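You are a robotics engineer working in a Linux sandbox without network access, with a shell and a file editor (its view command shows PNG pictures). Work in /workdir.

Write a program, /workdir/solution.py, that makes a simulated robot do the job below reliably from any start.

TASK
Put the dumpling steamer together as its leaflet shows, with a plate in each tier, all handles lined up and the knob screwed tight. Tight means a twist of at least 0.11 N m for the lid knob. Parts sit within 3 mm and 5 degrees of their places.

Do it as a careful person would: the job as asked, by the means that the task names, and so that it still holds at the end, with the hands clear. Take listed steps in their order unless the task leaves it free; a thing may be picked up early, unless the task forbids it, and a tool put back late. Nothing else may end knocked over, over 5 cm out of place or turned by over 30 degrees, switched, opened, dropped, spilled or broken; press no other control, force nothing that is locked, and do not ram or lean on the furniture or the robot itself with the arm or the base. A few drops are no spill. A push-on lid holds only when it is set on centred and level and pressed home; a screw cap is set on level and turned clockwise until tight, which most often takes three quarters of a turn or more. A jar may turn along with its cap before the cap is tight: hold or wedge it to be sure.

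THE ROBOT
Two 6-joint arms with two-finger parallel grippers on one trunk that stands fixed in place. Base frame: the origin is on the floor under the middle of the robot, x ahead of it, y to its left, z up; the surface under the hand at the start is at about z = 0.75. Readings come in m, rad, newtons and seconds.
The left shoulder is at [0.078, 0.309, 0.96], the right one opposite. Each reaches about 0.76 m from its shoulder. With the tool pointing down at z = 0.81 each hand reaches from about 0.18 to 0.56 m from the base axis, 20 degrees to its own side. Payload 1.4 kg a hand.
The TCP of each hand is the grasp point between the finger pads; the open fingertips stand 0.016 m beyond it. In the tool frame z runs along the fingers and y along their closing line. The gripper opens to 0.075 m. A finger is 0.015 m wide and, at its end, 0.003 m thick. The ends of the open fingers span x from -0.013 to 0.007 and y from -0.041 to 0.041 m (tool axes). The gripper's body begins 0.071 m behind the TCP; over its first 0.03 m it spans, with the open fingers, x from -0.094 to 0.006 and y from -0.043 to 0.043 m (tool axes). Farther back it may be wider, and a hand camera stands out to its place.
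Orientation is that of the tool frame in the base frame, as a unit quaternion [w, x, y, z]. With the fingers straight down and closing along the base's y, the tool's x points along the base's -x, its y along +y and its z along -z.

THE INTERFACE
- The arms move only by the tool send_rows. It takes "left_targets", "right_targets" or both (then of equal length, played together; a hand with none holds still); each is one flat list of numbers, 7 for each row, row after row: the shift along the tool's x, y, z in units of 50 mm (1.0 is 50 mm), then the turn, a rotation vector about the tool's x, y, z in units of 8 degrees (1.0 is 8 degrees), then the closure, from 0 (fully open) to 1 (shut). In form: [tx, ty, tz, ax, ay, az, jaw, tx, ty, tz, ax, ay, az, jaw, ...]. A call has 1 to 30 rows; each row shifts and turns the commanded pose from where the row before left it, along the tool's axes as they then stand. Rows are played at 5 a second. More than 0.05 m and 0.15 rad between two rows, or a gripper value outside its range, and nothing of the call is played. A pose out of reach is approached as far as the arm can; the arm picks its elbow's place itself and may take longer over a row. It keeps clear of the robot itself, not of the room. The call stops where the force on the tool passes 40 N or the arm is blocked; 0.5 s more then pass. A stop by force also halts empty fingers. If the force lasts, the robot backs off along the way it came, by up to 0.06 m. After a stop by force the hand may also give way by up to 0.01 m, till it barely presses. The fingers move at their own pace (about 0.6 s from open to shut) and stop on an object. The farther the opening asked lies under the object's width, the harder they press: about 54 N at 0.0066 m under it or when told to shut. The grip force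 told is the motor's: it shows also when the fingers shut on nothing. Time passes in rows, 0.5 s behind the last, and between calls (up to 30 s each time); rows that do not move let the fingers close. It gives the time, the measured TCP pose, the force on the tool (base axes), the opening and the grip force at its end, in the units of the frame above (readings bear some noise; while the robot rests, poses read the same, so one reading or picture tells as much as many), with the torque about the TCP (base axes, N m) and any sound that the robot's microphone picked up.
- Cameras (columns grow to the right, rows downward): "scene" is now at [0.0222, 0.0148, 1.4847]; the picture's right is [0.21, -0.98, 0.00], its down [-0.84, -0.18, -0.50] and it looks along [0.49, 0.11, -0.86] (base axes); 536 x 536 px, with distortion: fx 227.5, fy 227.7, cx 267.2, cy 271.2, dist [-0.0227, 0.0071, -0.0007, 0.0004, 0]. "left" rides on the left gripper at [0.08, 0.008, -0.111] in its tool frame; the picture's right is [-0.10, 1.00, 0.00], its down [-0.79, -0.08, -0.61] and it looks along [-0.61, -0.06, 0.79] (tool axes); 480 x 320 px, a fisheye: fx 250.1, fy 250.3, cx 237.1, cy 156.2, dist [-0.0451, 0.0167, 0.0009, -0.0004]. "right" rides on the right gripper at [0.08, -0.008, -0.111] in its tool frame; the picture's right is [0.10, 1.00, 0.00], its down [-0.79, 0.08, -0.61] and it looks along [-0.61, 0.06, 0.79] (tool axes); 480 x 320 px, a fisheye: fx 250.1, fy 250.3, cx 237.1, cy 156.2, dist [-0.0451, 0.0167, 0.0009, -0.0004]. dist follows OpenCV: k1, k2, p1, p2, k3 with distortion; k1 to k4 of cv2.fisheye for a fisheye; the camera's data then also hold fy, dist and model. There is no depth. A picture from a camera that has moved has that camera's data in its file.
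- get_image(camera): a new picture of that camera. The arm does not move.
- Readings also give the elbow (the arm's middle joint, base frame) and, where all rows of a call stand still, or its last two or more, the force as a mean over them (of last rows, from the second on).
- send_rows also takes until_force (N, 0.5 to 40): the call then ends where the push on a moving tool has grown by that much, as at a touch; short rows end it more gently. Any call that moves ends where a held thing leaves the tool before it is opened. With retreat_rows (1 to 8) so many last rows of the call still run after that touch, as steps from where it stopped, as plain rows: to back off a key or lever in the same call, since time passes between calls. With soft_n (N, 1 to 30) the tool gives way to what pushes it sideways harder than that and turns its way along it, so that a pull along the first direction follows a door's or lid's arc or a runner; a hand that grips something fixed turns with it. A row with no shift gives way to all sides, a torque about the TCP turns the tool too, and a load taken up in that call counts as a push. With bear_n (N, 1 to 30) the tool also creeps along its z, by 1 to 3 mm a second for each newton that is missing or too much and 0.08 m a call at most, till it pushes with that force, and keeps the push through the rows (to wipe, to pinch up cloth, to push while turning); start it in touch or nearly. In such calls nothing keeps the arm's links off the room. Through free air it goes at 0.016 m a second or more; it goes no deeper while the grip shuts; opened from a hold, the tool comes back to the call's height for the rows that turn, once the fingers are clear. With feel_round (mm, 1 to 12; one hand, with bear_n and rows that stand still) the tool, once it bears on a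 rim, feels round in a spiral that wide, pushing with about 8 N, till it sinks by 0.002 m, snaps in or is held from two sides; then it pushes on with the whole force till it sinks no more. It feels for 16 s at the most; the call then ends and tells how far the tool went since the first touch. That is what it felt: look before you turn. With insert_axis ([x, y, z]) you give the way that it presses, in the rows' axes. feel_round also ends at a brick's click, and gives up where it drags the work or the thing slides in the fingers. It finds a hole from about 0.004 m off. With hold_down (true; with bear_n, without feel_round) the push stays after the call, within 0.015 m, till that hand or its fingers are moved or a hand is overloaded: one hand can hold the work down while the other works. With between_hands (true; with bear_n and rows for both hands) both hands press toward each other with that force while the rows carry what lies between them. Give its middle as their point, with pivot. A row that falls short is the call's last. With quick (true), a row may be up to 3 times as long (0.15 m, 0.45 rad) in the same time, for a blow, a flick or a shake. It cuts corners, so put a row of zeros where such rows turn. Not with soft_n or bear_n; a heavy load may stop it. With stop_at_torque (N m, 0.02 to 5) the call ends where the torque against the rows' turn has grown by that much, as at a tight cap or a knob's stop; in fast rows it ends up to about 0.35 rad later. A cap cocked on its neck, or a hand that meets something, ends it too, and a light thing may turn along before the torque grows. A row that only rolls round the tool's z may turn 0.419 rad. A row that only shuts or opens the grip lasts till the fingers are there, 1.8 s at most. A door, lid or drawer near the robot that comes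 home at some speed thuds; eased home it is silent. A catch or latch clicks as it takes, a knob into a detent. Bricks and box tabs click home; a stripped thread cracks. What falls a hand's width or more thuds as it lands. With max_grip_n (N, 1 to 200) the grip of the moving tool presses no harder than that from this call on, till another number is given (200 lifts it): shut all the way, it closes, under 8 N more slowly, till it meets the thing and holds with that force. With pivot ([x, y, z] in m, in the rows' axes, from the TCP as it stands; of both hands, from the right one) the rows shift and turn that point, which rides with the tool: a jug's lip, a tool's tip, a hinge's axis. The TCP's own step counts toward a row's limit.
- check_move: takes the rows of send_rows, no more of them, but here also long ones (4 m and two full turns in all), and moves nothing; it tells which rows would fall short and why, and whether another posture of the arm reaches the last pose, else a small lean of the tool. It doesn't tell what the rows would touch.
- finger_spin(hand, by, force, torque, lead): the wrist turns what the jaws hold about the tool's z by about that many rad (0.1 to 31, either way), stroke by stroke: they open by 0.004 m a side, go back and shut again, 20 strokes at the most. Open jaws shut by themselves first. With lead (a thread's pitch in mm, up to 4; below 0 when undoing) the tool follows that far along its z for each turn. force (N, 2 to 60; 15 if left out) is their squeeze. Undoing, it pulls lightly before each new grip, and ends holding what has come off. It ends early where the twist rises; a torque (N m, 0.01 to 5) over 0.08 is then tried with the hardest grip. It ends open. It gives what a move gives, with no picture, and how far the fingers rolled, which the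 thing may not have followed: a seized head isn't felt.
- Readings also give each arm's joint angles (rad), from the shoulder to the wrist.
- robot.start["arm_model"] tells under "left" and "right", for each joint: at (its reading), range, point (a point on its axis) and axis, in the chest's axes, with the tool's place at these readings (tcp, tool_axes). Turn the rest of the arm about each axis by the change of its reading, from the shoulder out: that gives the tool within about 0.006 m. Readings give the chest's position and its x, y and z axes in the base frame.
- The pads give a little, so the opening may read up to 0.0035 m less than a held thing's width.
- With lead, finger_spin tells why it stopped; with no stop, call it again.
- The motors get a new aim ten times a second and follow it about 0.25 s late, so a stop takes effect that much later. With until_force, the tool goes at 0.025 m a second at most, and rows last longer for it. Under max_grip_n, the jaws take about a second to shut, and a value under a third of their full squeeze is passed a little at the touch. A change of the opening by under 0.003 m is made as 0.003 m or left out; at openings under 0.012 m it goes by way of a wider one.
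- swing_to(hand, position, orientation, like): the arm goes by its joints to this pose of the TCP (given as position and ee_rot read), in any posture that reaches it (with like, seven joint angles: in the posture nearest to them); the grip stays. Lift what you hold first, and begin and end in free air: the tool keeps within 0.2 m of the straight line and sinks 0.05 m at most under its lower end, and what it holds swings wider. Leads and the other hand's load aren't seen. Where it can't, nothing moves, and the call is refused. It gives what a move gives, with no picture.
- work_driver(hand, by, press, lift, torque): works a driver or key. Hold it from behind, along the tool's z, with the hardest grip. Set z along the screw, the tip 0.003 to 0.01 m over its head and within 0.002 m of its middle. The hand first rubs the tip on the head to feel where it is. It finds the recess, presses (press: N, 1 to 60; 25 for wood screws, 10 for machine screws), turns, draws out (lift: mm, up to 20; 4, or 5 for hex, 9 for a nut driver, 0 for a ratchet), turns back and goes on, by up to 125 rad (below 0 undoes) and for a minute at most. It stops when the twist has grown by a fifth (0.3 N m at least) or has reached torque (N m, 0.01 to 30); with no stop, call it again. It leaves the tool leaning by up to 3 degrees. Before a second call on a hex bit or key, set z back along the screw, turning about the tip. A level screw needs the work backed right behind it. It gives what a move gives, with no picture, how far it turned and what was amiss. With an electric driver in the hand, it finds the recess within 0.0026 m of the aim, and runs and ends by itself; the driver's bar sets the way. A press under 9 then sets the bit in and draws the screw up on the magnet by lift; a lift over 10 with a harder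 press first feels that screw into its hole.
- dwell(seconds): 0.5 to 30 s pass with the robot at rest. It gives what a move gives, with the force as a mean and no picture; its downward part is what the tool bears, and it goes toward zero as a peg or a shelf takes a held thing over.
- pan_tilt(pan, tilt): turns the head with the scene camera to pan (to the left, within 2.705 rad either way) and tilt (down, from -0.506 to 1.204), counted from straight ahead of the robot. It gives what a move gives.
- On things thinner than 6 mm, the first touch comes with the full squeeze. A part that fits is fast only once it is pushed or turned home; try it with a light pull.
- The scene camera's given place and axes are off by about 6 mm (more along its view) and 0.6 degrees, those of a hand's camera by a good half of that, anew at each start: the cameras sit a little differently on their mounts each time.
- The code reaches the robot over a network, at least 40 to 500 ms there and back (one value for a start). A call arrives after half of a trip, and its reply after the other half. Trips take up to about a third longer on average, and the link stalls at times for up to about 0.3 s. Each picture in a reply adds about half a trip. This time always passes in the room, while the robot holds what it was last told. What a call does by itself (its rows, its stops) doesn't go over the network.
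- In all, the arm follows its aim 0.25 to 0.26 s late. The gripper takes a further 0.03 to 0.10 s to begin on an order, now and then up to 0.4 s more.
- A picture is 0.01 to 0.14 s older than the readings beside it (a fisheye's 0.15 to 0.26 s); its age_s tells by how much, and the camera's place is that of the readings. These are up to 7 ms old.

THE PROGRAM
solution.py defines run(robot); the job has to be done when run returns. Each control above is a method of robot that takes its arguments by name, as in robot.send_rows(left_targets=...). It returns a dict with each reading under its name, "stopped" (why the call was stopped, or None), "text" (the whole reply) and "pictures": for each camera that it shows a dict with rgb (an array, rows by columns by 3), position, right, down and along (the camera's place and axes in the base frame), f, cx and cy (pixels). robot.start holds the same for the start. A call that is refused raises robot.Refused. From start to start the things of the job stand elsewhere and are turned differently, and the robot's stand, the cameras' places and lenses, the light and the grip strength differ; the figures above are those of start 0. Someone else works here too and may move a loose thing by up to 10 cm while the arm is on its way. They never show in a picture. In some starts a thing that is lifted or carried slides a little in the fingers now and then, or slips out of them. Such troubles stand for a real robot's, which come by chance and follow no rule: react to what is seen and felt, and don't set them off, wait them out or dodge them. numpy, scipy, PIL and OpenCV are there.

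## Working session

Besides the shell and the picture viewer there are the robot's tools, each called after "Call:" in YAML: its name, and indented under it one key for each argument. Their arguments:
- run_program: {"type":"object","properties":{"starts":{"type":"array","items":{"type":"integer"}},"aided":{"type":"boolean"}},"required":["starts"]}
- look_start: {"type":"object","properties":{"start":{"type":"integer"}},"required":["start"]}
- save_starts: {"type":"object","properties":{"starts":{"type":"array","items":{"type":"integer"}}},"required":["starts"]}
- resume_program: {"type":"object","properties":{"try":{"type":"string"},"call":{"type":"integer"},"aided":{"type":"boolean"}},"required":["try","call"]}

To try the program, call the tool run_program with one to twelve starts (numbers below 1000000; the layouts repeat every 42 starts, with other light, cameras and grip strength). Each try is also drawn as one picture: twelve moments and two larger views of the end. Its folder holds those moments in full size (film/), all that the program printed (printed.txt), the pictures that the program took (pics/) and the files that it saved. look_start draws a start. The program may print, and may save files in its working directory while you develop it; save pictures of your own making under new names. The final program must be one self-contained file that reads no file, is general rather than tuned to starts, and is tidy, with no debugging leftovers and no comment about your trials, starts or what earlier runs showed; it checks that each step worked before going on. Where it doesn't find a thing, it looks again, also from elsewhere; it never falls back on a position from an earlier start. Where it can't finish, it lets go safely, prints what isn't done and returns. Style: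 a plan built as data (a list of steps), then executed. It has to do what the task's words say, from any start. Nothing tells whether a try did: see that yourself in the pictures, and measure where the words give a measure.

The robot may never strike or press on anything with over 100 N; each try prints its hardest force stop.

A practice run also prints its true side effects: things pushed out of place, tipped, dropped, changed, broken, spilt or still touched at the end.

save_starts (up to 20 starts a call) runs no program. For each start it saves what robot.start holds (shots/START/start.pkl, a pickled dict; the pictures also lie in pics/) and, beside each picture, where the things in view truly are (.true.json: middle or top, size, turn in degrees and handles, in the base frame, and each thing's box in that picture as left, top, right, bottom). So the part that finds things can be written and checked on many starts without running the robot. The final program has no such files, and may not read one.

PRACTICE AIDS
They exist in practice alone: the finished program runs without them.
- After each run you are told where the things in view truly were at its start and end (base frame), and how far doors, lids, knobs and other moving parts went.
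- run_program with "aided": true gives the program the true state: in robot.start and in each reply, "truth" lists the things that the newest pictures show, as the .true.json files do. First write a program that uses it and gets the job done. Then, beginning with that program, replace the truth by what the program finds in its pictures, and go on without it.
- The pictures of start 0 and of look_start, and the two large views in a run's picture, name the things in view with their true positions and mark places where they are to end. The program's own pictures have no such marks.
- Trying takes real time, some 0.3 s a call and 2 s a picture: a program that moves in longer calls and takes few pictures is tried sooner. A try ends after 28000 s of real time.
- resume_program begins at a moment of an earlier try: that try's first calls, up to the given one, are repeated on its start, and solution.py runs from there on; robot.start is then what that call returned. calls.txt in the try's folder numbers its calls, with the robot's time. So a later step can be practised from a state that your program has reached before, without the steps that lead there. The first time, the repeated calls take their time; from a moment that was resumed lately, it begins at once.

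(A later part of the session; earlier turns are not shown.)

View /tmp/c.png

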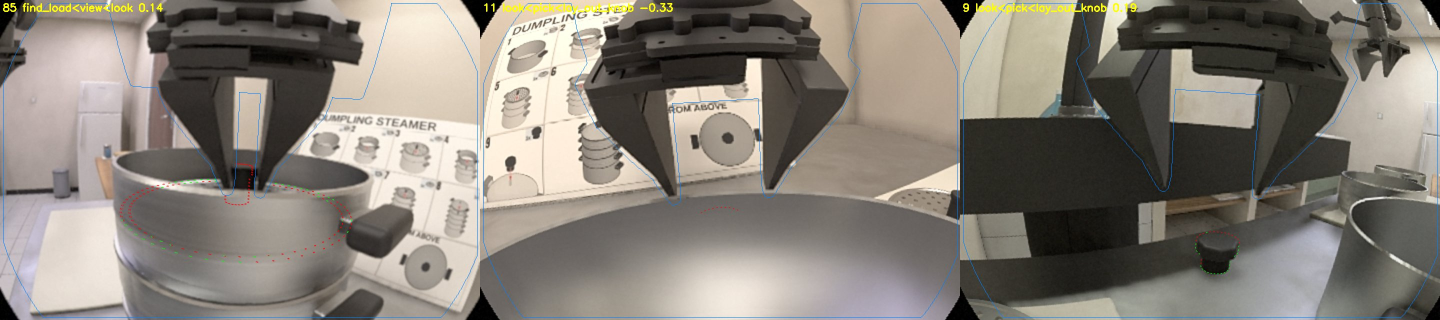

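```bash
cd /workdir; wc -l src/*.py; cat build.sh; cat src/h_job.py src/i_carry.py
```

```text
  118 src/a_geo.py
  124 src/b_shapes.py
  327 src/c_vision.py
  140 src/d_scene.py
  151 src/e_arm.py
  160 src/f_hand.py
  133 src/g_plan.py
  211 src/h_job.py
  117 src/i_carry.py
   71 src/j_stack.py
   66 src/k_handles.py
  180 src/l_knob.py
  106 src/m_run.py
 1904 total
#!/bin/bash
# usage: build.sh [dev [extra files]]
cd /workdir; cat src/[a-z]_*.py > solution.py
if [ "$1" = dev ]; then shift; cat dev/z_debug.py "$@" >> solution.py; fi
python -c "import ast;ast.parse(open('/workdir/solution.py').read())" && python -m pyflakes solution.py 2>/dev/null | head; wc -l solution.py


# ---------------------------------------------------------------- the job

KIT = ['pot'] + ['tier', 'plate'] * 3 + ['lid', 'knob']
RISE = {('pot', 'tier'): 60 * MM, ('tier', 'tier'): 42 * MM, ('tier', 'plate'): 13 * MM,
        ('tier', 'lid'): 42 * MM, ('lid', 'knob'): 36 * MM}
THREAD = 4 * 2 * np.pi    # how far the knob turns on its stud
STRIDE = 10 * DEG         # between the grips along a stroke
TWIST = .25               # N m at which the knob is left; it counts as tight from 0.11
PARK = {'left': tool((.17, .55, 1.02), 60 * DEG, 10 * DEG), 'right': tool((.24, -.33, 1.), 0, 0)}
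HEAD = dict(pan=.33, tilt=.95)
LEANS = ring(6 * DEG, 0, 6)


def all_round(T, count):
    return [T @ level((0, 0, 0), k * 2 * np.pi / count) for k in range(count)]


def turns_of(kind, T):
    """The frames that are as good as T for this kind of part."""
    return all_round(T, 2 if SHAPES[kind].handle_z else 24)


class Job:
    def __init__(self, robot):
        self.robot, readings = robot, dict(robot.start)
        self.hands = {side: Hand(robot, side, readings) for side in SIGN}
        self.loose, self.stack = [], []
        self.head_bias = np.eye(4)
        self.scene = None
        self.on_table = []
        self.ghosts = []
        self.failed = []
        self.failures = 0
        self.screwed = 0.

    def others(self, *parts):
        return [part for part in self.stack + self.loose if part not in parts]

    def other_hand(self, hand):
        return self.hands['left' if hand.side == 'right' else 'right']

    @property
    def handled(self):
        """The parts of the stack that have handles, from the pot up."""
        return [part for part in self.stack if part.shape.handle_z]

    def on_stack(self, part):
        return any(apart(part.T, pot.T) < .06 for pot in self.stack[:1])

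    def place_for(self, kind, stack=None):
        """The frame that the next part takes on the stack."""
        below = [part for part in stack or self.stack if part.kind != 'plate'][-1]
        return level(below.p + UP * RISE[below.kind, kind], yaw_of(self.stack[0].T))

    # ------------------------------------------------------------ moving and looking

    def free_way(self, hand, goal, balls=None):
        load = apply(inverse(hand.grip), hand.load.shape.surface) if hand.load else None

        def room_at(frames):
            return clearance(hand.side, frames, hand.width, self.others(hand.load), load, balls=balls)

        return route(hand.side, hand.T, goal, room_at, .03) or route(hand.side, hand.T, goal, room_at, .015)

    def travel(self, hand, goal):
        other = self.other_hand(hand)
        for _ in range(3):
            way = self.free_way(hand, goal, other.balls if span(other.T, PARK[other.side]) > .08 else None)
            if not way:
                raise Trouble(f'the {hand.side} hand has no free way')
            hand.move(way, step=.025 if hand.load else .035)
            distance, angle = gap(hand.T, goal)
            if distance < .02 and angle < 8 * DEG:
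                return
        raise Trouble(f'the {hand.side} hand does not get there')

    def park(self, hand):
        if gap(hand.T, PARK[hand.side])[0] > .03:
            self.travel(hand, PARK[hand.side])

    def go_to_look(self, p, distance, parts=(), suits=lambda gaze: True):
        """Brings a hand's camera where it sees a point, or the parts there, from about this far and along a gaze that suits.

        Returns that hand, or None if there is no such place."""
        poses = list(itertools.product((1, 1.25, 1.6), (0, -.4, .4), np.arange(0, 360, 20) * DEG, np.arange(0, 46, 15) * DEG))
        frames = np.array([tool(p, yaw, tilt) @ frame(MOUNT['left'][:3, 3] * [-1, 0, -1] + far * distance * unit([.36, aside, -.93]))
                           for far, aside, yaw, tilt in poses])
        costs = np.array([2 * far + abs(aside) for far, aside, _, _ in poses])
        options = [(cost, hand, T) for side, hand in self.hands.items()
                   for cost, T in zip(costs + strain(side, frames) - joint_room(side, frames), frames) if np.isfinite(cost)]
        for _, hand, T in sorted(options, key=lambda option: option[0]):
            eye = (T @ hand.mount)[:3, 3]
            if (suits(unit(p - eye)) and clearance(hand.side, T[None], OPEN, self.others())[0] > .025
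                    and (np.linspace(eye, p, 30) > TRUNK)[:, [0, 2]].any(1).all()
                    and not hidden(p + ring(.02, 0, 6), eye, self.others(*parts)).any() and self.free_way(hand, T)):
                self.park(self.other_hand(hand))
                if hand.opening != OPEN:
                    hand.set_jaws(OPEN)
                self.travel(hand, T)
                return hand
        return None

    def look(self, hand, parts, sigma=FIXED, reach=5 * DEG, leans=()):
        """Finds parts with a hand's camera and corrects what is believed of them and of the hand."""
        view, before, other = hand.view(), [part.T for part in parts], self.other_hand(hand)
        if apart(other.T, parts[0].T) < .12:
            view.blank_all(other.T, (*finger_pieces(other.width), BODY), 4)
        around = [part for part in self.others(hand.load, *parts) if apart(part.T, view.T) < .35]
        if locate(view, parts, sigma, around, reach, leans) < FOUND[parts[-1].kind]:
            for part, T in zip(parts, before):
                part.T = T
            raise Trouble(f'the {hand.side} camera does not find the {parts[-1].kind}')
        hand.trust(view)
        return view

    def is_hidden(self, parts):
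        """Whether other parts hide most of these from the head."""
        due, in_all = (support(self.scene, parts, around)[..., 1].sum() for around in (self.others(*parts), ()))
        return due < .5 * in_all

    def still_there(self, parts, sigma):
        """Whether the head sees these parts about where they are believed; it follows them if they have shifted."""
        seen = [Part(part.kind, part.T) for part in parts]
        if self.is_hidden(parts):
            return True
        if settle(self.scene, seen, sigma, self.others(*parts)) < .33:
            return False
        distance, angle = gap(seen[0].T, parts[0].T)
        if distance > 6 * MM or angle > 6 * DEG:
            for part, found in zip(parts, seen):
                part.T = found.T
        return True

    def find_stack(self):
        """Looks for the whole stack anew, by its top."""
        top = self.handled[-1]
        fits = []
        for T in proposals(self.scene, top.kind, top.p[2], 9):
            T = min(turns_of(top.kind, T), key=lambda T: gap(T, top.T)[1])
            parts = [Part(part.kind, T @ inverse(top.T) @ part.T) for part in self.stack]
            if apart(T, top.T) < .16:
                fits.append((settle(self.scene, parts, spread_of(8, 0, 0, 8)), parts))
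        score, parts = max(fits, key=lambda fit: fit[0], default=(0, []))
        if score > .33:
            self.stack = parts

    def forget(self, part):
        """Drops a part that is not where the head has seen it; the head is not believed there again."""
        self.loose.remove(part)
        self.ghosts.append(part)

    def is_ghost(self, part):
        return any(ghost.kind == part.kind and np.linalg.norm(ghost.middle - part.middle) < .02 for ghost in self.ghosts)

    def options(self, kind, known):
        """(quality, part) for where the head sees a missing part; the one whose turn it is may have landed on the stack."""
        fits = fresh(self.scene, kind, known)
        if self.stack and kind == KIT[len(self.stack)]:
            fits += [fit for fit in candidates(self.scene, kind, known, self.place_for(kind)[2, 3] + 4 * MM) if self.on_stack(fit[1])]
        return sorted((fit for fit in fits if not self.is_ghost(fit[1])), key=lambda fit: -fit[0])

    def survey(self):
        """With the arms out of the way, finds from the head all parts that are not yet on the stack."""
        for hand in self.hands.values():
            self.park(hand)
        self.scene = View(self.robot.get_image(camera='scene')['pictures']['scene'])
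        self.scene.T = self.scene.T @ self.head_bias
        for *middle, radius in np.vstack([hand.balls for hand in self.hands.values()]):
            self.scene.blank(middle + rounded_box(0, 1, 1) / MM * max(radius, .01), 2)
        if self.stack and not self.still_there(self.stack, spread_of(5, 0, 0, 4)):
            self.find_stack()
        kept = [part for part in self.loose if part.kind != 'knob' and self.still_there([part], spread_of(5, 2, 2, 5))]
        known = self.stack + kept
        missing = list((Counter(KIT[:-1]) - Counter(part.kind for part in known)).elements())
        found = kept + best_set({kind: self.options(kind, known) for kind in set(missing)}, missing)
        self.on_table += [apply(part.T, ring(.06, 0, 8))[:, :2] for part in found if part not in kept]
        knobs = [part for part in self.loose if part.kind == 'knob']
        self.loose = found + self.find_knob(self.stack + found, knobs)

    def find_knob(self, around, known):
        if len(self.stack) == len(KIT):
            return []
        places = [knob for knob in knob_places(self.scene, around) if not self.is_ghost(knob)]
        for knob in known:
            places = [place for place in places if apart(place.T, knob.T) < .13]
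            if (not places or any(np.linalg.norm(place.middle - knob.middle) < .03 for place in places)
                    or hidden(knob.middle + ring(.025, -.01, 6), self.scene.T[:3, 3], around).any()):
                return known
        return places[:1]

    def search(self, kind):
        """Looks for a part with the hands' cameras: first behind the stack, then all over the table."""
        self.ghosts = []
        spots = [np.array([x, y, TABLE]) for y in (.1, -.22, .45) for x in (.55, .3)]
        for pot in self.stack[:1]:
            spots = [pot.p + .16 * heading(angle) for angle in np.array([0, -50, 50]) * DEG] + spots
        for hand in filter(None, (self.go_to_look(spot, .3) for spot in spots)):
            view, known = hand.view(), self.others()
            if kind == 'knob':
                fits = [max(knob_poses(view, knob, known), key=lambda fit: fit[0]) for knob in knob_places(view, known)[:3]]
                fits = [(score, Part(kind, T)) for score, T in fits]
            else:
                fits = fresh(view, kind, known)
            score, part = max(fits, key=lambda fit: fit[0], default=(0, None))
            if score > SURE[kind]:
                self.loose.append(part)
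                self.on_table.append(part.p[None, :2])
                return

    # ------------------------------------------------------------ picking up and setting down

    def pick(self, way):
        hand, part, grip = self.hands[way.side], way.part, way.grip
        kind = part.kind
        sigma = spread_of(3, 3, 1 if kind == 'knob' else 3, 5)
        self.failed.append(part.T @ grip)
        self.park(self.other_hand(hand))
        hand.set_jaws(OPENING[kind])
        self.travel(hand, back_off(part.T @ grip, .055))
        expected = inverse(hand.T) @ part.T
        try:
            self.look(hand, [part], sigma, 10 * DEG, () if kind == 'knob' else LEANS)
        except Trouble:
            self.forget(part)
            raise
        if (gap(expected, inverse(hand.T) @ part.T)[0] > .025 * (1 + self.failures)
                or not has_room(hand.side, kind, part.T, pick_frames(part.T, grip), self.others(part), 2 * MM)):
            raise Trouble(f'the {kind} does not lie as expected')
        hand.reach(back_off(part.T @ grip, .025), 3 * MM)
        self.look(hand, [part], sigma)
        hand.reach(back_off(part.T @ grip, .025), 2 * MM)
        hand.move([back_off(part.T @ grip, .012), part.T @ grip], **SLOW, until_force=20)
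        for _ in range(3):
            self.look(hand, [part], sigma)
            if miss(hand.T, part.T @ grip) < 1.7 * MM:
                break
            hand.reach(part.T @ grip, 1.2 * MM)
        hand.take(part, SQUEEZE[kind])
        hand.move([shifted(hand.T, UP * .035)], step=.01)
        hand.view()
        self.failed.pop()
        return hand

    def release(self, hand):
        hand.let_go(OPENING[hand.load.kind])
        hand.move([back_off(hand.T, .012), back_off(hand.T, .04)], step=.008)

    def set_down(self, hand, goal):
        """Sets the load on the table or on a board; which of them it is shows at the touch."""
        part = hand.load
        self.failed.append(goal @ hand.grip)
        self.travel(hand, shifted(goal @ hand.grip, UP * .03))
        hand.view()
        hand.reach(shifted(goal @ hand.grip, UP * .016), 2 * MM)
        hand.move([shifted(goal @ hand.grip, UP * -.012)], step=2.5 * MM, until_force=20)
        hand.move([shifted(hand.true(hand.aim), (hand.read - hand.aim)[2, 3] * .7 * UP)], **SLOW, onward=True)
        part.T = shifted(goal, (part.p - goal[:3, 3]) * [1, 1, 0])
        self.release(hand)
        self.failed.pop()

    def free_places(self, part, stack):
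        """(cost, frame) for spots where a part has room. Edges under it, a long way and this stack's shadow cost."""
        others, radius = self.others(part), part.shape.radius
        shade = cv2.GaussianBlur(np.log(from_above(self.scene, self.scene.grey, TABLE) + 20), (0, 0), 1.5)
        size = 2 * int((radius + .008 + .02 * (part.kind == 'knob')) / CELL) + 1
        rough = cv2.dilate(np.hypot(*np.gradient(shade)), cv2.getStructuringElement(cv2.MORPH_ELLIPSE, (size, size)))
        border = cv2.convexHull(np.float32(np.vstack(self.on_table)))
        spots = np.dstack([GRID, np.full(rough.shape, TABLE + BOARD / 2)])[::4, ::4].reshape(-1, 3)
        cost = (np.clip(rough[::4, ::4].ravel() / .02 - 1, 0, 1.5) * (4 if part.kind == 'knob' else 1)
                + 2 * np.linalg.norm(spots - stack[0].p, axis=1) + 2 * hidden(spots, self.scene.T[:3, 3], stack)
                + sum(np.linalg.norm((spots - T[:3, 3])[:, :2], axis=1) < .08 for T in self.failed))
        cost[[cv2.pointPolygonTest(border, tuple(p[:2]), True) < min(.03, radius) for p in spots]] = np.inf
        for other in others:
            footprint = apply(inverse(other.T), spots) * [1, 1, 0] + UP * (other.shape.handle_z or 1 * MM)
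            room = other.shape.distance(footprint) - radius
            cost[room < .02 + .02 * bool(part.shape.handle_z)] = np.inf
            cost += (part.kind == 'knob') * np.maximum(.12 - room, 0) * (25 if other is stack[0] else 5)
        places = []
        while np.isfinite(cost.min()):
            best = cost.argmin()
            places.append((cost[best], level(spots[best])))
            cost[np.linalg.norm(spots - spots[best], axis=1) < .05] = np.inf
        return places

    def to_stack(self, part, stack):
        """The easiest way to carry a part onto this stack with one grip."""
        others = stack + [other for other in self.loose if other is not part]
        return transfer(part, turns_of(part.kind, self.place_for(part.kind, stack)), True, others, self.failed)

    def relays(self, part, stack):
        """(cost, way) for carrying a part to spots from which another grip can take it onto this stack."""
        return [(way.cost + then.cost + cost + 1.5, way) for cost, spot in self.free_places(part, stack)[:20]
                for way in transfer(part, all_round(spot, 12), False, self.others(part), self.failed)
                for then in part.if_at(way.goal, self.to_stack, stack)]

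    def plan_transfer(self, parts):
        """The easiest next move that brings one of these parts to the stack."""
        if parts[0].kind == 'knob' and tilt_of(parts[0].T) > ON_SIDE / 2:
            ways = self.rightings(parts[0], self.stack)
        else:
            ways = [(way.cost, way) for part in parts for way in self.to_stack(part, self.stack)]
            if min([cost for cost, _ in ways], default=np.inf) > 3.5:
                ways += [way for part in parts for way in self.relays(part, self.stack)]
        if not ways:
            raise Trouble(f'no {parts[0].kind} is within reach')
        return min(ways, key=lambda way: way[0])[1]

    def find(self, kind):
        """The loose parts of a kind; one that has landed on the stack comes before all others."""
        for look in [self.survey] * 3 + [lambda: self.search(kind)]:
            look()
            parts = [part for part in self.loose if part.kind == kind]
            if parts and (kind != 'knob' or self.study_knob(parts[0])):
                return [part for part in parts if self.on_stack(part)] or parts
        raise Trouble(f'no {kind} is found')

    def fetch(self, parts):
        """Picks up one of these parts with a grip that suits its place. Returns the hand and that place."""
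        for _ in range(6):
            way = self.plan_transfer(parts)
            hand = self.pick(way)
            if way.final:
                return hand, way.goal
            self.set_down(hand, way.goal)
            parts = self.find(way.part.kind)
        raise Trouble(f'the {way.part.kind} cannot be brought to the stack')
```

```bash
cd /workdir; cat src/j_stack.py src/k_handles.py src/m_run.py
```

```text
    # ------------------------------------------------------------ stacking

    def fit_in(self, hand, goal):
        """Dips the load's low edge into the rim, draws it against the wall, and lets the rest of it follow."""
        kind = hand.load.kind
        seat, dip, back = SEAT[kind], DIP[kind], 6 * MM

        def at(lean, back, up):
            low = goal[:3, :3] @ low_side(kind, hand.grip)
            return shifted(goal @ leaning(kind, hand.grip, lean), up * UP - back * low) @ hand.grip

        self.travel(hand, at(1, back, seat + .035))
        self.look(hand, self.stack, reach=9 * DEG)
        for _ in range(4):
            hand.reach(at(1, back, seat + .008), 1.2 * MM)
            self.look(hand, self.stack)
            if miss(hand.T, at(1, back, seat + .008)) < 1.8 * MM and gap(hand.T, at(1, back, 0))[1] < 2 * DEG:
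                break
        inside, gently = max(seat - dip - 6 * MM, 0), dict(step=2.5 * MM, turn=1 * DEG, until_force=30)
        hand.move([at(1, back, seat - dip)], **gently)
        hand.reach(at(1, back, seat - dip), 2 * MM, 1)
        hand.move([at(1, -5 * MM, seat - dip), at(0, -4 * MM, inside)], onward=True, **gently)
        if inside:
            if hand.load.p[2] > goal[2, 3] + inside + 6 * MM:
                return False
            hand.move([at(0, -1 * MM, inside * .7), at(0, 0, 6 * MM)], onward=True, **gently)
            if hand.load.p[2] > goal[2, 3] + 14 * MM:
                return False
            self.look(hand, self.stack[-1:])
            hand.reach(at(0, 0, 3 * MM), .8 * MM, 3)
            hand.move([at(0, 0, -1 * MM)], **gently)
            return True
        hand.move([at(0, -1 * MM, -2 * MM), at(0, 0, -5 * MM)], onward=True, **gently)
        sunk = hand.load.p[2] < goal[2, 3] + 4 * MM
        hand.move([at(0, 0, -2 * MM)], onward=True, **gently)
        return sunk

    def misfit(self, part):
        """How a part sits on the stack: its sideways shift, height and tilt from its place."""
        T = inverse(self.place_for(part.kind)) @ part.T
        return np.linalg.norm(T[:2, 3]), T[2, 3], tilt_of(T)

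    def accept(self, hand, part, reach=5 * DEG):
        """Looks whether a part sits in its place, and if so counts it to the stack."""
        view = self.look(hand, self.stack + [part], reach=reach)
        refine([view], [(self.stack, FIXED), ([part], spread_of(3, 3, 3, 4))], (3, 2, 1.5, 1, 1))
        shift, height, tilt = self.misfit(part)
        seen = quality(support(view, [part], self.stack)[0]) > FOUND[part.kind]
        if not (seen and shift < 4.5 * MM and -6 * MM < height < 3.5 * MM and tilt < 3 * DEG):
            return False
        part.T = level([*part.p[:2], self.place_for(part.kind)[2, 3]], yaw_of(part.T))
        self.loose.remove(part)
        self.stack.append(part)
        return True

    def add(self, kind):
        parts = self.find(kind)
        hand = self.on_stack(parts[0]) and self.go_to_look(parts[0].middle, .22, self.stack + parts[:1])
        if hand and self.accept(hand, parts[0], 9 * DEG):
            return
        hand, goal = self.fetch(parts)
        part = hand.load
        for _ in range(3):
            if self.fit_in(hand, goal):
                break
            hand.move([shifted(hand.true(hand.aim), UP * (SEAT[kind] + .025))], step=.008, onward=True)
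        else:
            raise Trouble(f'the {kind} does not go into its place')
        self.release(hand)
        if not self.accept(hand, part):
            raise Trouble(f'the {kind} does not sit in its place')
    # ------------------------------------------------------------ lining up the handles

    def read_stack(self, hand, reach=5 * DEG):
        """Looks at the stack from its side and finds how each of its parts is shifted and turned."""
        view = self.look(hand, self.stack, reach=reach)
        for part in self.handled:
            part.T = best_turn(view, part, [other for other in self.handled if other is not part])
        groups = [([part], spread_of(1.5, .3, .2, 5) if k else spread_of(0, 0, 0, 3)) for k, part in enumerate(self.handled)]
        refine([view], groups, (2, 1.5, 1, 1, 1))
        hand.trust(view)
        for part in self.handled:
            part.T = level(part.p, yaw_of(part.T))
        return view

    def inspect(self):
        hand, top = self.hands['right'], self.handled[-1]
        self.park(self.hands['left'])
        hand.set_jaws(OPEN)
        out = right_side(self.stack[0])
        self.travel(hand, tool(top.p + heading(out) * .17 + UP * .06, out + np.pi, 45 * DEG))
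        self.read_stack(hand, 9 * DEG)

    def twist_of(self, part, other):
        return wrap(yaw_of(part.T) - yaw_of(other.T), np.pi)

    def hold(self, part):
        """Takes a part's handle in the right hand. With the top tier's handle it also takes the lid's."""
        hand = self.hands['right']
        self.travel(hand, handle_grip(part, .05))
        self.read_stack(hand)
        hand.reach(handle_grip(part, .028), 2 * MM)
        hand.move([handle_grip(part, .012), handle_grip(part)], **SLOW, until_force=20)
        for _ in range(3):
            self.read_stack(hand, 0)
            if miss(hand.T, handle_grip(part)) < 1.3 * MM:
                break
            hand.reach(handle_grip(part), 1 * MM)
        hand.set_jaws(0, 20)
        if abs(hand.width - 35 * MM) > 4 * MM:
            raise Trouble(f'the right hand has missed the handle of the {part.kind}')
        return hand

    def unhold(self):
        hand = self.hands['right']
        hand.set_jaws(OPEN)
        hand.move([hand.T @ frame(UP * -.05)], step=.01)

    def line_up(self):
        for _ in range(6):
            self.inspect()
            pot, *_, below, top = self.stack[:1] + self.handled
            pairs = [(top, below, 5 * DEG)] * (top.kind == 'lid') + [(part, pot, 2 * DEG) for part in self.handled[1:]]
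            wrong = [(part, other) for part, other, limit in pairs if abs(self.twist_of(part, other)) > limit]
            if not wrong:
                return
            part, other = wrong[0]
            twist = self.twist_of(part, other)
            hand = self.hold(part)
            goal = turned(hand.T, UP * -twist, part.p)
            hand.move([goal], step=2 * MM, turn=1.5 * DEG, until_force=30)
            hand.reach(goal, 1 * MM, 1)
            for riding in self.handled[self.handled.index(part):]:
                riding.T = turned(riding.T, UP * -twist, riding.p)
            self.unhold()
        raise Trouble('the handles do not line up')

    # ------------------------------------------------------------ the steps before and after

    def prepare(self):
        """Sets up the cameras: those on the hands by the fingers, that in the head by what the hands see from near."""
        self.robot.pan_tilt(**HEAD)
        for hand in self.hands.values():
            hand.set_jaws(OPEN)
            self.park(hand)
            hand.calibrate()
        self.loose = []
        pots = self.find('pot')
        parts = [part for part in self.loose if part.kind != 'knob']
        seen = {}
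        for side, part in (('right', min(parts, key=lambda part: part.p[1])), ('left', max(parts, key=lambda part: part.p[1])),
                           ('left', pots[0])):
            hand, near = self.hands[side], Part(part.kind, level([*part.p[:2], TABLE], yaw_of(part.T)) if part in pots else part.T)
            self.travel(hand, lookout(side, apply(part.T, UP * (part.shape.height + .07))))
            view = hand.view()
            flat = part.kind == 'pot'
            if locate(view, [near], spread_of(20, 0 if flat else 3, 0 if flat else 3, 8), (), 11 * DEG, () if flat else LEANS) > SURE[part.kind]:
                hand.trust(view)
                seen[part] = near.T
        if pots[0] not in seen:
            raise Trouble('the pot is not found from near')
        given = self.scene.T @ inverse(self.head_bias)
        self.scene.sigma = spread_of(8, 8, 1.5, 1.5)
        groups = [([part], spread_of(3, 0 if part in pots else 3, 0 if part in pots else 3, 3) if part in seen else spread_of(40, 3, 2.5, 8))
                  for part in parts]
        refine([self.scene], groups, (2, 2, 1.5, 1.5, 1, 1, 1), (), [given] + [seen.get(part, level([*part.p[:2], TABLE + BOARD / 2], yaw_of(part.T))) for part in parts])
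        self.head_bias = inverse(given) @ self.scene.T
        self.stack, self.loose = pots, [part for part in parts if part not in pots]

    def put_away(self, hand):
        """Sets a hand's load down on the nearest free spot that it can reach."""
        part = hand.load
        hand.move([shifted(hand.T, UP * .03)], step=.008)
        turn = rotvec(part.T[:3, :3]) * (tilt_of(part.T) > 20 * DEG)
        costs, goals = zip(*[(cost, resting(part.kind, spot[:3, 3], yaw, turn))
                             for cost, spot in self.free_places(part, self.stack) for yaw in np.arange(0, 360, 30) * DEG])
        frames = place_frames(part.kind, np.array(goals), hand.grip, False)
        costs = costs + strain(hand.side, frames).max(-1)
        for k in np.argsort(costs)[:np.isfinite(costs).sum()]:
            if has_room(hand.side, part.kind, goals[k], frames[k], self.others(part), 10 * MM):
                return self.set_down(hand, goals[k])
        raise Trouble(f'there is no room to set the {part.kind} down')

    def recover(self):
        """Frees the hands after something went wrong; a part that is still held is set down."""
        for hand in self.hands.values():
            if hand.load:
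                self.put_away(hand)
            elif span(hand.T, PARK[hand.side]) > .08:
                hand.set_jaws(hand.opening or min(hand.width + .02, OPEN))
                hand.move([hand.T @ frame(UP * -.04)], step=.01)

    def withdraw(self):
        self.recover()
        for hand in self.hands.values():
            self.park(hand)


def lookout(side, p):
    """An easy tool frame at a point, for a look at what lies below."""
    frames = np.array([tool(p, yaw, tilt) for yaw in np.arange(-90, 91, 10) * DEG for tilt in np.arange(10, 46, 5) * DEG])
    return frames[np.argmin(strain(side, frames) - joint_room(side, frames) + frames[:, 2, 2])]


PLAN = [('set up the cameras and find the pot', Job.prepare),
        ('knob within reach', Job.lay_out_knob),
        ('first tier on the pot', Job.add, 'tier'),
        ('line up its handles', Job.line_up),
        ('plate in the first tier', Job.add, 'plate'),
        ('second tier', Job.add, 'tier'),
        ('line up its handles', Job.line_up),
        ('plate in the second tier', Job.add, 'plate'),
        ('third tier', Job.add, 'tier'),
        ('line up its handles', Job.line_up),
        ('plate in the third tier', Job.add, 'plate'),
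        ('lid', Job.add, 'lid'),
        ('line up its handles', Job.line_up),
        ('knob on the stud', Job.mount_knob),
        ('screw the knob tight', Job.screw_knob),
        ('line up all handles', Job.line_up),
        ('hands clear', Job.withdraw)]


def attempt(job, name, step, *arguments):
    """Carries out one step of the plan, trying again after trouble. Returns whether it is done."""
    for job.failures in range(5):
        try:
            if job.failures:
                job.recover()
            step(job, *arguments)
            return True
        except (Trouble, job.robot.Refused) as trouble:
            print(f'{name}: {trouble}')
    return False


def run(robot):
    job = Job(robot)
    for done, step in enumerate(PLAN):
        if not attempt(job, *step):
            print('Not done:', '; '.join(name for name, *_ in PLAN[done:]))
            attempt(job, 'hands clear', Job.withdraw)
            return
```

```bash
cd /workdir; cat src/l_knob.py; cat dev/e9.py
```

```text
    # ------------------------------------------------------------ the knob

    def study_knob(self, knob):
        """Looks aslant at the loose knob, in doubt from several sides, to tell how it rests. Returns whether it is there."""
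        def suits(gaze):
            before_table = (knob.middle + .04 * gaze)[0] > min(.2, knob.middle[0] - .01)
            return before_table and -.87 < gaze[2] < -.45 and all(gaze @ other < .85 for other in gazes)

        gazes, scores, frames = [], [], []
        while len(gazes) < 3 and (hand := self.go_to_look(knob.middle, .19, [knob], suits)):
            gazes.append(unit(knob.middle - (hand.T @ hand.mount)[:3, 3]))
            for kept, found in zip((scores, frames), zip(*knob_poses(hand.view(), knob, self.others(knob)))):
                kept.append(found)
            totals = np.maximum(scores, 0).sum(0)
            best = totals.argmax()
            rival = max(total for total, T in zip(totals, frames[0]) if T[:3, 2] @ frames[0][best][:3, 2] < .75)
            if totals[best] > rival + .22 or (len(gazes) > 1 and totals[best] < FOUND['knob']):
                break
        if not gazes or np.max(scores, 0)[best] < FOUND['knob'] + .05:
            self.forget(knob)
            return False
        knob.T = frames[np.argmax(scores, 0)[best]][best]
        return True

    def tippings(self, knob, stack, lean, after, places):
        """(cost, way) for changing the knob's lean and setting it down; the cost includes the moves that must follow."""
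        frames, costs = tipping_grips(lean, lean - after)
        ways = []
        for cost, spot in places:
            goals = np.array([resting('knob', spot[:3, 3], yaw, [0, after, 0]) for yaw in np.arange(0, 360, 30) * DEG])
            for turn in all_round(np.eye(4), 18 if lean == ON_HEAD else 1):
                for way in transfer(knob, goals @ inverse(turn), False, self.others(knob), self.failed, (turn @ frames, costs)):
                    ways.append((way.cost + cost + 1.5, way, spot))
        totals = []
        for cost, way, spot in sorted(ways, key=lambda way: way[0])[:30]:
            lies = after >= ON_SIDE
            T = resting('knob', spot[:3, 3], np.arctan2(way.goal[1, 2], way.goal[0, 2]), [0, lies * ON_SIDE, 0])
            then = ([cost for cost, _ in knob.if_at(T, self.tippings, stack, ON_SIDE, 0, [(0, spot)])] if lies
                    else [way.cost for way in knob.if_at(T, self.to_stack, stack)])
            totals.append((cost + min(then, default=8), way))
        return totals

    def rightings(self, knob, stack):
        """(cost, way) for the next move of a knob that is not upright: from its head onto its side, from there up or aside."""
        lean = min((ON_SIDE, ON_RIM, ON_HEAD), key=lambda lean: abs(lean - tilt_of(knob.T)))
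        afters = [max(lean - 83 * DEG, 0)] + [lean] * (lean < ON_HEAD)
        places = self.free_places(knob, stack)[:10]
        return [way for after in afters for way in self.tippings(knob, stack, lean, after, places)]

    def lay_out_knob(self):
        """Finds the knob. It is moved aside now if the finished stack would be in the way of the hands."""
        finished = list(self.stack)
        for kind in KIT[len(finished):-1]:
            finished.append(Part(kind, self.place_for(kind, finished)))
        for _ in range(4 if self.failures < 3 else 0):
            knob, = self.find('knob')
            upright = tilt_of(knob.T) < ON_SIDE / 2
            if apart(knob.T, finished[0].T) > .22 or (upright and any(way.cost < 3.5 for way in self.to_stack(knob, finished))):
                return
            ways = self.relays(knob, finished) if upright else self.rightings(knob, finished)
            if not ways:
                return
            way = min(ways, key=lambda way: way[0])[1]
            self.set_down(self.pick(way), way.goal)

    def mount_knob(self):
        """Sets the knob on the lid's stud, so that it sinks to the start of the thread."""
        hand, goal = self.fetch(self.find('knob'))
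        knob, lid, seat = hand.load, self.stack[-1], SEAT['knob']

        def at(up, aside=(0, 0, 0)):
            return level(lid.p + UP * (RISE['lid', 'knob'] + up) + aside, yaw_of(goal)) @ hand.grip

        self.travel(hand, at(seat + .03))
        self.look(hand, self.stack, reach=9 * DEG)
        for aside in [np.zeros(3), *ring(1.5 * MM, 0, 4)]:
            for _ in range(5):
                hand.reach(at(seat + 5 * MM, aside), .8 * MM, 2)
                self.look(hand, [lid])
                if apart(hand.T, at(0, aside)) < .8 * MM:
                    break
            hand.move([at(-3 * MM, aside)], step=1.5 * MM, until_force=25)
            self.look(hand, [lid])
            if knob.p[2] - lid.p[2] < RISE['lid', 'knob'] + seat / 2:
                break
            hand.move([at(seat + 4 * MM, aside)], **SLOW, onward=True)
        else:
            raise Trouble('the knob does not go onto the stud')
        hand.move([at(0)], **SLOW, onward=True)
        self.release(hand)
        knob.T = self.place_for('knob')
        self.loose.remove(knob)
        self.stack.append(knob)

    def plan_stroke(self):
        """Grips on the knob, one after another, along the longest clockwise turn that the left arm has room for."""
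        knob, balls, options = self.stack[-1], self.hands['right'].balls, []
        for tilt in np.array([10, 15, 20, 25, 30]) * DEG:
            grips = np.array([middle_grip('knob', yaw, tilt) for yaw in np.arange(90 * DEG, -151 * DEG, -STRIDE)])
            frames = shifted(grips, knob.p)
            cost = strain('left', frames) + np.where(clearance('left', frames, OPEN, [], balls=balls) < .025, np.inf, 0)
            for count in range(5, 14):
                for k in range(len(grips) - count + 1):
                    reach = np.ptp(joints('left', frames[k:k + count])[:, :5], axis=0).sum()
                    options.append((cost[k:k + count].max() + reach / 2 - count / 3, grips[k:k + count]))
        cost, grips = min(options, key=lambda option: option[0])
        if not np.isfinite(cost):
            raise Trouble('the left arm has no room to turn the knob')
        return grips

    def read_knob(self, hand, reach=5 * DEG):
        """Looks at lid and knob. Returns how high the knob stands on the lid."""
        lid, knob = self.stack[-2:]
        knob.T = level([*lid.p[:2], knob.p[2]])
        view = self.look(hand, [lid, knob], reach=reach)
        refine([view], [([lid], FIXED), ([knob], spread_of(0, 3, 0, 0))], (2, 1.5, 1, 1))
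        if quality(support(view, [knob])[0]) < FOUND['knob']:
            raise Trouble('the knob is not on the lid')
        hand.trust(view)
        return knob.p[2] - lid.p[2]

    def stroke(self, hand, frames, slowly):
        """Grips the knob and turns it along these frames. Returns the angle, and whether the twist has ended it."""
        self.grip_knob(hand, frames[0])
        start = hand.read
        try:
            hand.move(shifted(frames[1:], UP * -2 * MM), turn=(2.1 if slowly else 5.1) * DEG, onward=True,
                      stop_at_torque=TWIST * (1 + self.failures / 5))
        except Trouble:
            if 'torque' not in hand.readings['stopped']:
                raise
        angle, stopped = gap(start, hand.read)[1], bool(hand.readings['stopped'])
        hand.set_jaws(OPENING['knob'])
        return angle, stopped

    def approach_knob(self, grips):
        """Brings the open left hand down round the knob on the lid, and turns it to the middle one of these grips."""
        hand, knob = self.hands['left'], self.stack[-1]
        hand.set_jaws(OPENING['knob'])
        self.travel(hand, back_off(shifted(grips[-1], knob.p), .045))
        self.read_knob(hand, 9 * DEG)
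        hand.reach(back_off(shifted(grips[-1], knob.p), .025), 2 * MM)
        for part_way in (grips[-1:], grips[len(grips) // 2:][::-1]):
            self.read_knob(hand)
            hand.move(shifted(part_way, knob.p), step=4 * MM, until_force=20)
        self.read_knob(hand)
        return hand

    def grip_knob(self, hand, T):
        hand.reach(T, 1 * MM, 2)
        hand.set_jaws(0, SQUEEZE['knob'])
        if abs(hand.width - WIDTH['knob']) > 3 * MM:
            raise Trouble('the left hand has missed the knob')

    def leave_knob(self, hand):
        hand.move([back_off(hand.T, .012), back_off(hand.T, .05)], step=.008)
        self.park(hand)

    def screw_knob(self):
        """The right hand holds the lid by its handle, and the left one turns the knob till the twist stops it twice."""
        self.inspect()
        self.hold(self.handled[-2])
        grips = self.plan_stroke()
        hand, knob = self.approach_knob(grips), self.stack[-1]
        at, was_stopped = len(grips) // 2, False
        for _ in range(int(2 * THREAD / (STRIDE * (len(grips) - 1))) + 4):
            hand.move(shifted(grips[at::-1], knob.p))
            height = self.read_knob(hand)
            slowly = was_stopped or self.screwed + STRIDE * len(grips) > .95 * THREAD
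            angle, stopped = self.stroke(hand, shifted(grips, knob.p), slowly)
            self.screwed += angle
            if stopped and was_stopped and angle < 5 * DEG:
                break
            at, was_stopped = min(int(angle / STRIDE), len(grips) - 1), stopped
        else:
            raise Trouble('the knob does not get tight')
        if self.screwed < .9 * THREAD and height > RISE['lid', 'knob'] - 3.5 * MM:
            raise Trouble('the knob jams before it is down')
        self.leave_knob(hand)
        self.unhold()
def _run(robot):
    job=_restore(robot,'/workdir/runs/028_start21/snap427.pkl')
    grips=job.plan_stroke(); g=grips[len(grips)//2][None]
    hand=job.approach_knob(g); knob=job.stack[-1]
    job.grip_knob(hand,shifted(g[0],knob.p))
    mid=hand.read; note('GRIP',_stack_truth(job))
    def go(d):
        hand.move([hand.true(shifted(mid,np.array(d)*MM))],step=3*MM,onward=True)
        r=(hand.read-mid)[:3,3]/MM
        note('SWAY',np.array(d,float),r,_stack_truth(job).split(' k(')[0],_stack_truth(job).split('pot')[1],_knob_truth()[-18:].split(']')[0][-3:],_knob_truth()[-1:]); return r
    c=np.array([0,0,3.])
    go(c)
    for k in (0,1,0,1):
        e=np.eye(3)[k]; a=go(c+14*e); b=go(c-14*e); c[k]=(a[k]+b[k])/2
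    for k,sizes in ((1,(11,-9.5,8,-6.5,5,-3.5,2,0)),(0,(6,-5,4,-3,2,0))):
        for s in sizes: go(c+s*np.eye(3)[k])
    c[2]=0; go(c)
    hand.set_jaws(OPENING['knob']); note('OPEN',_stack_truth(job))
```

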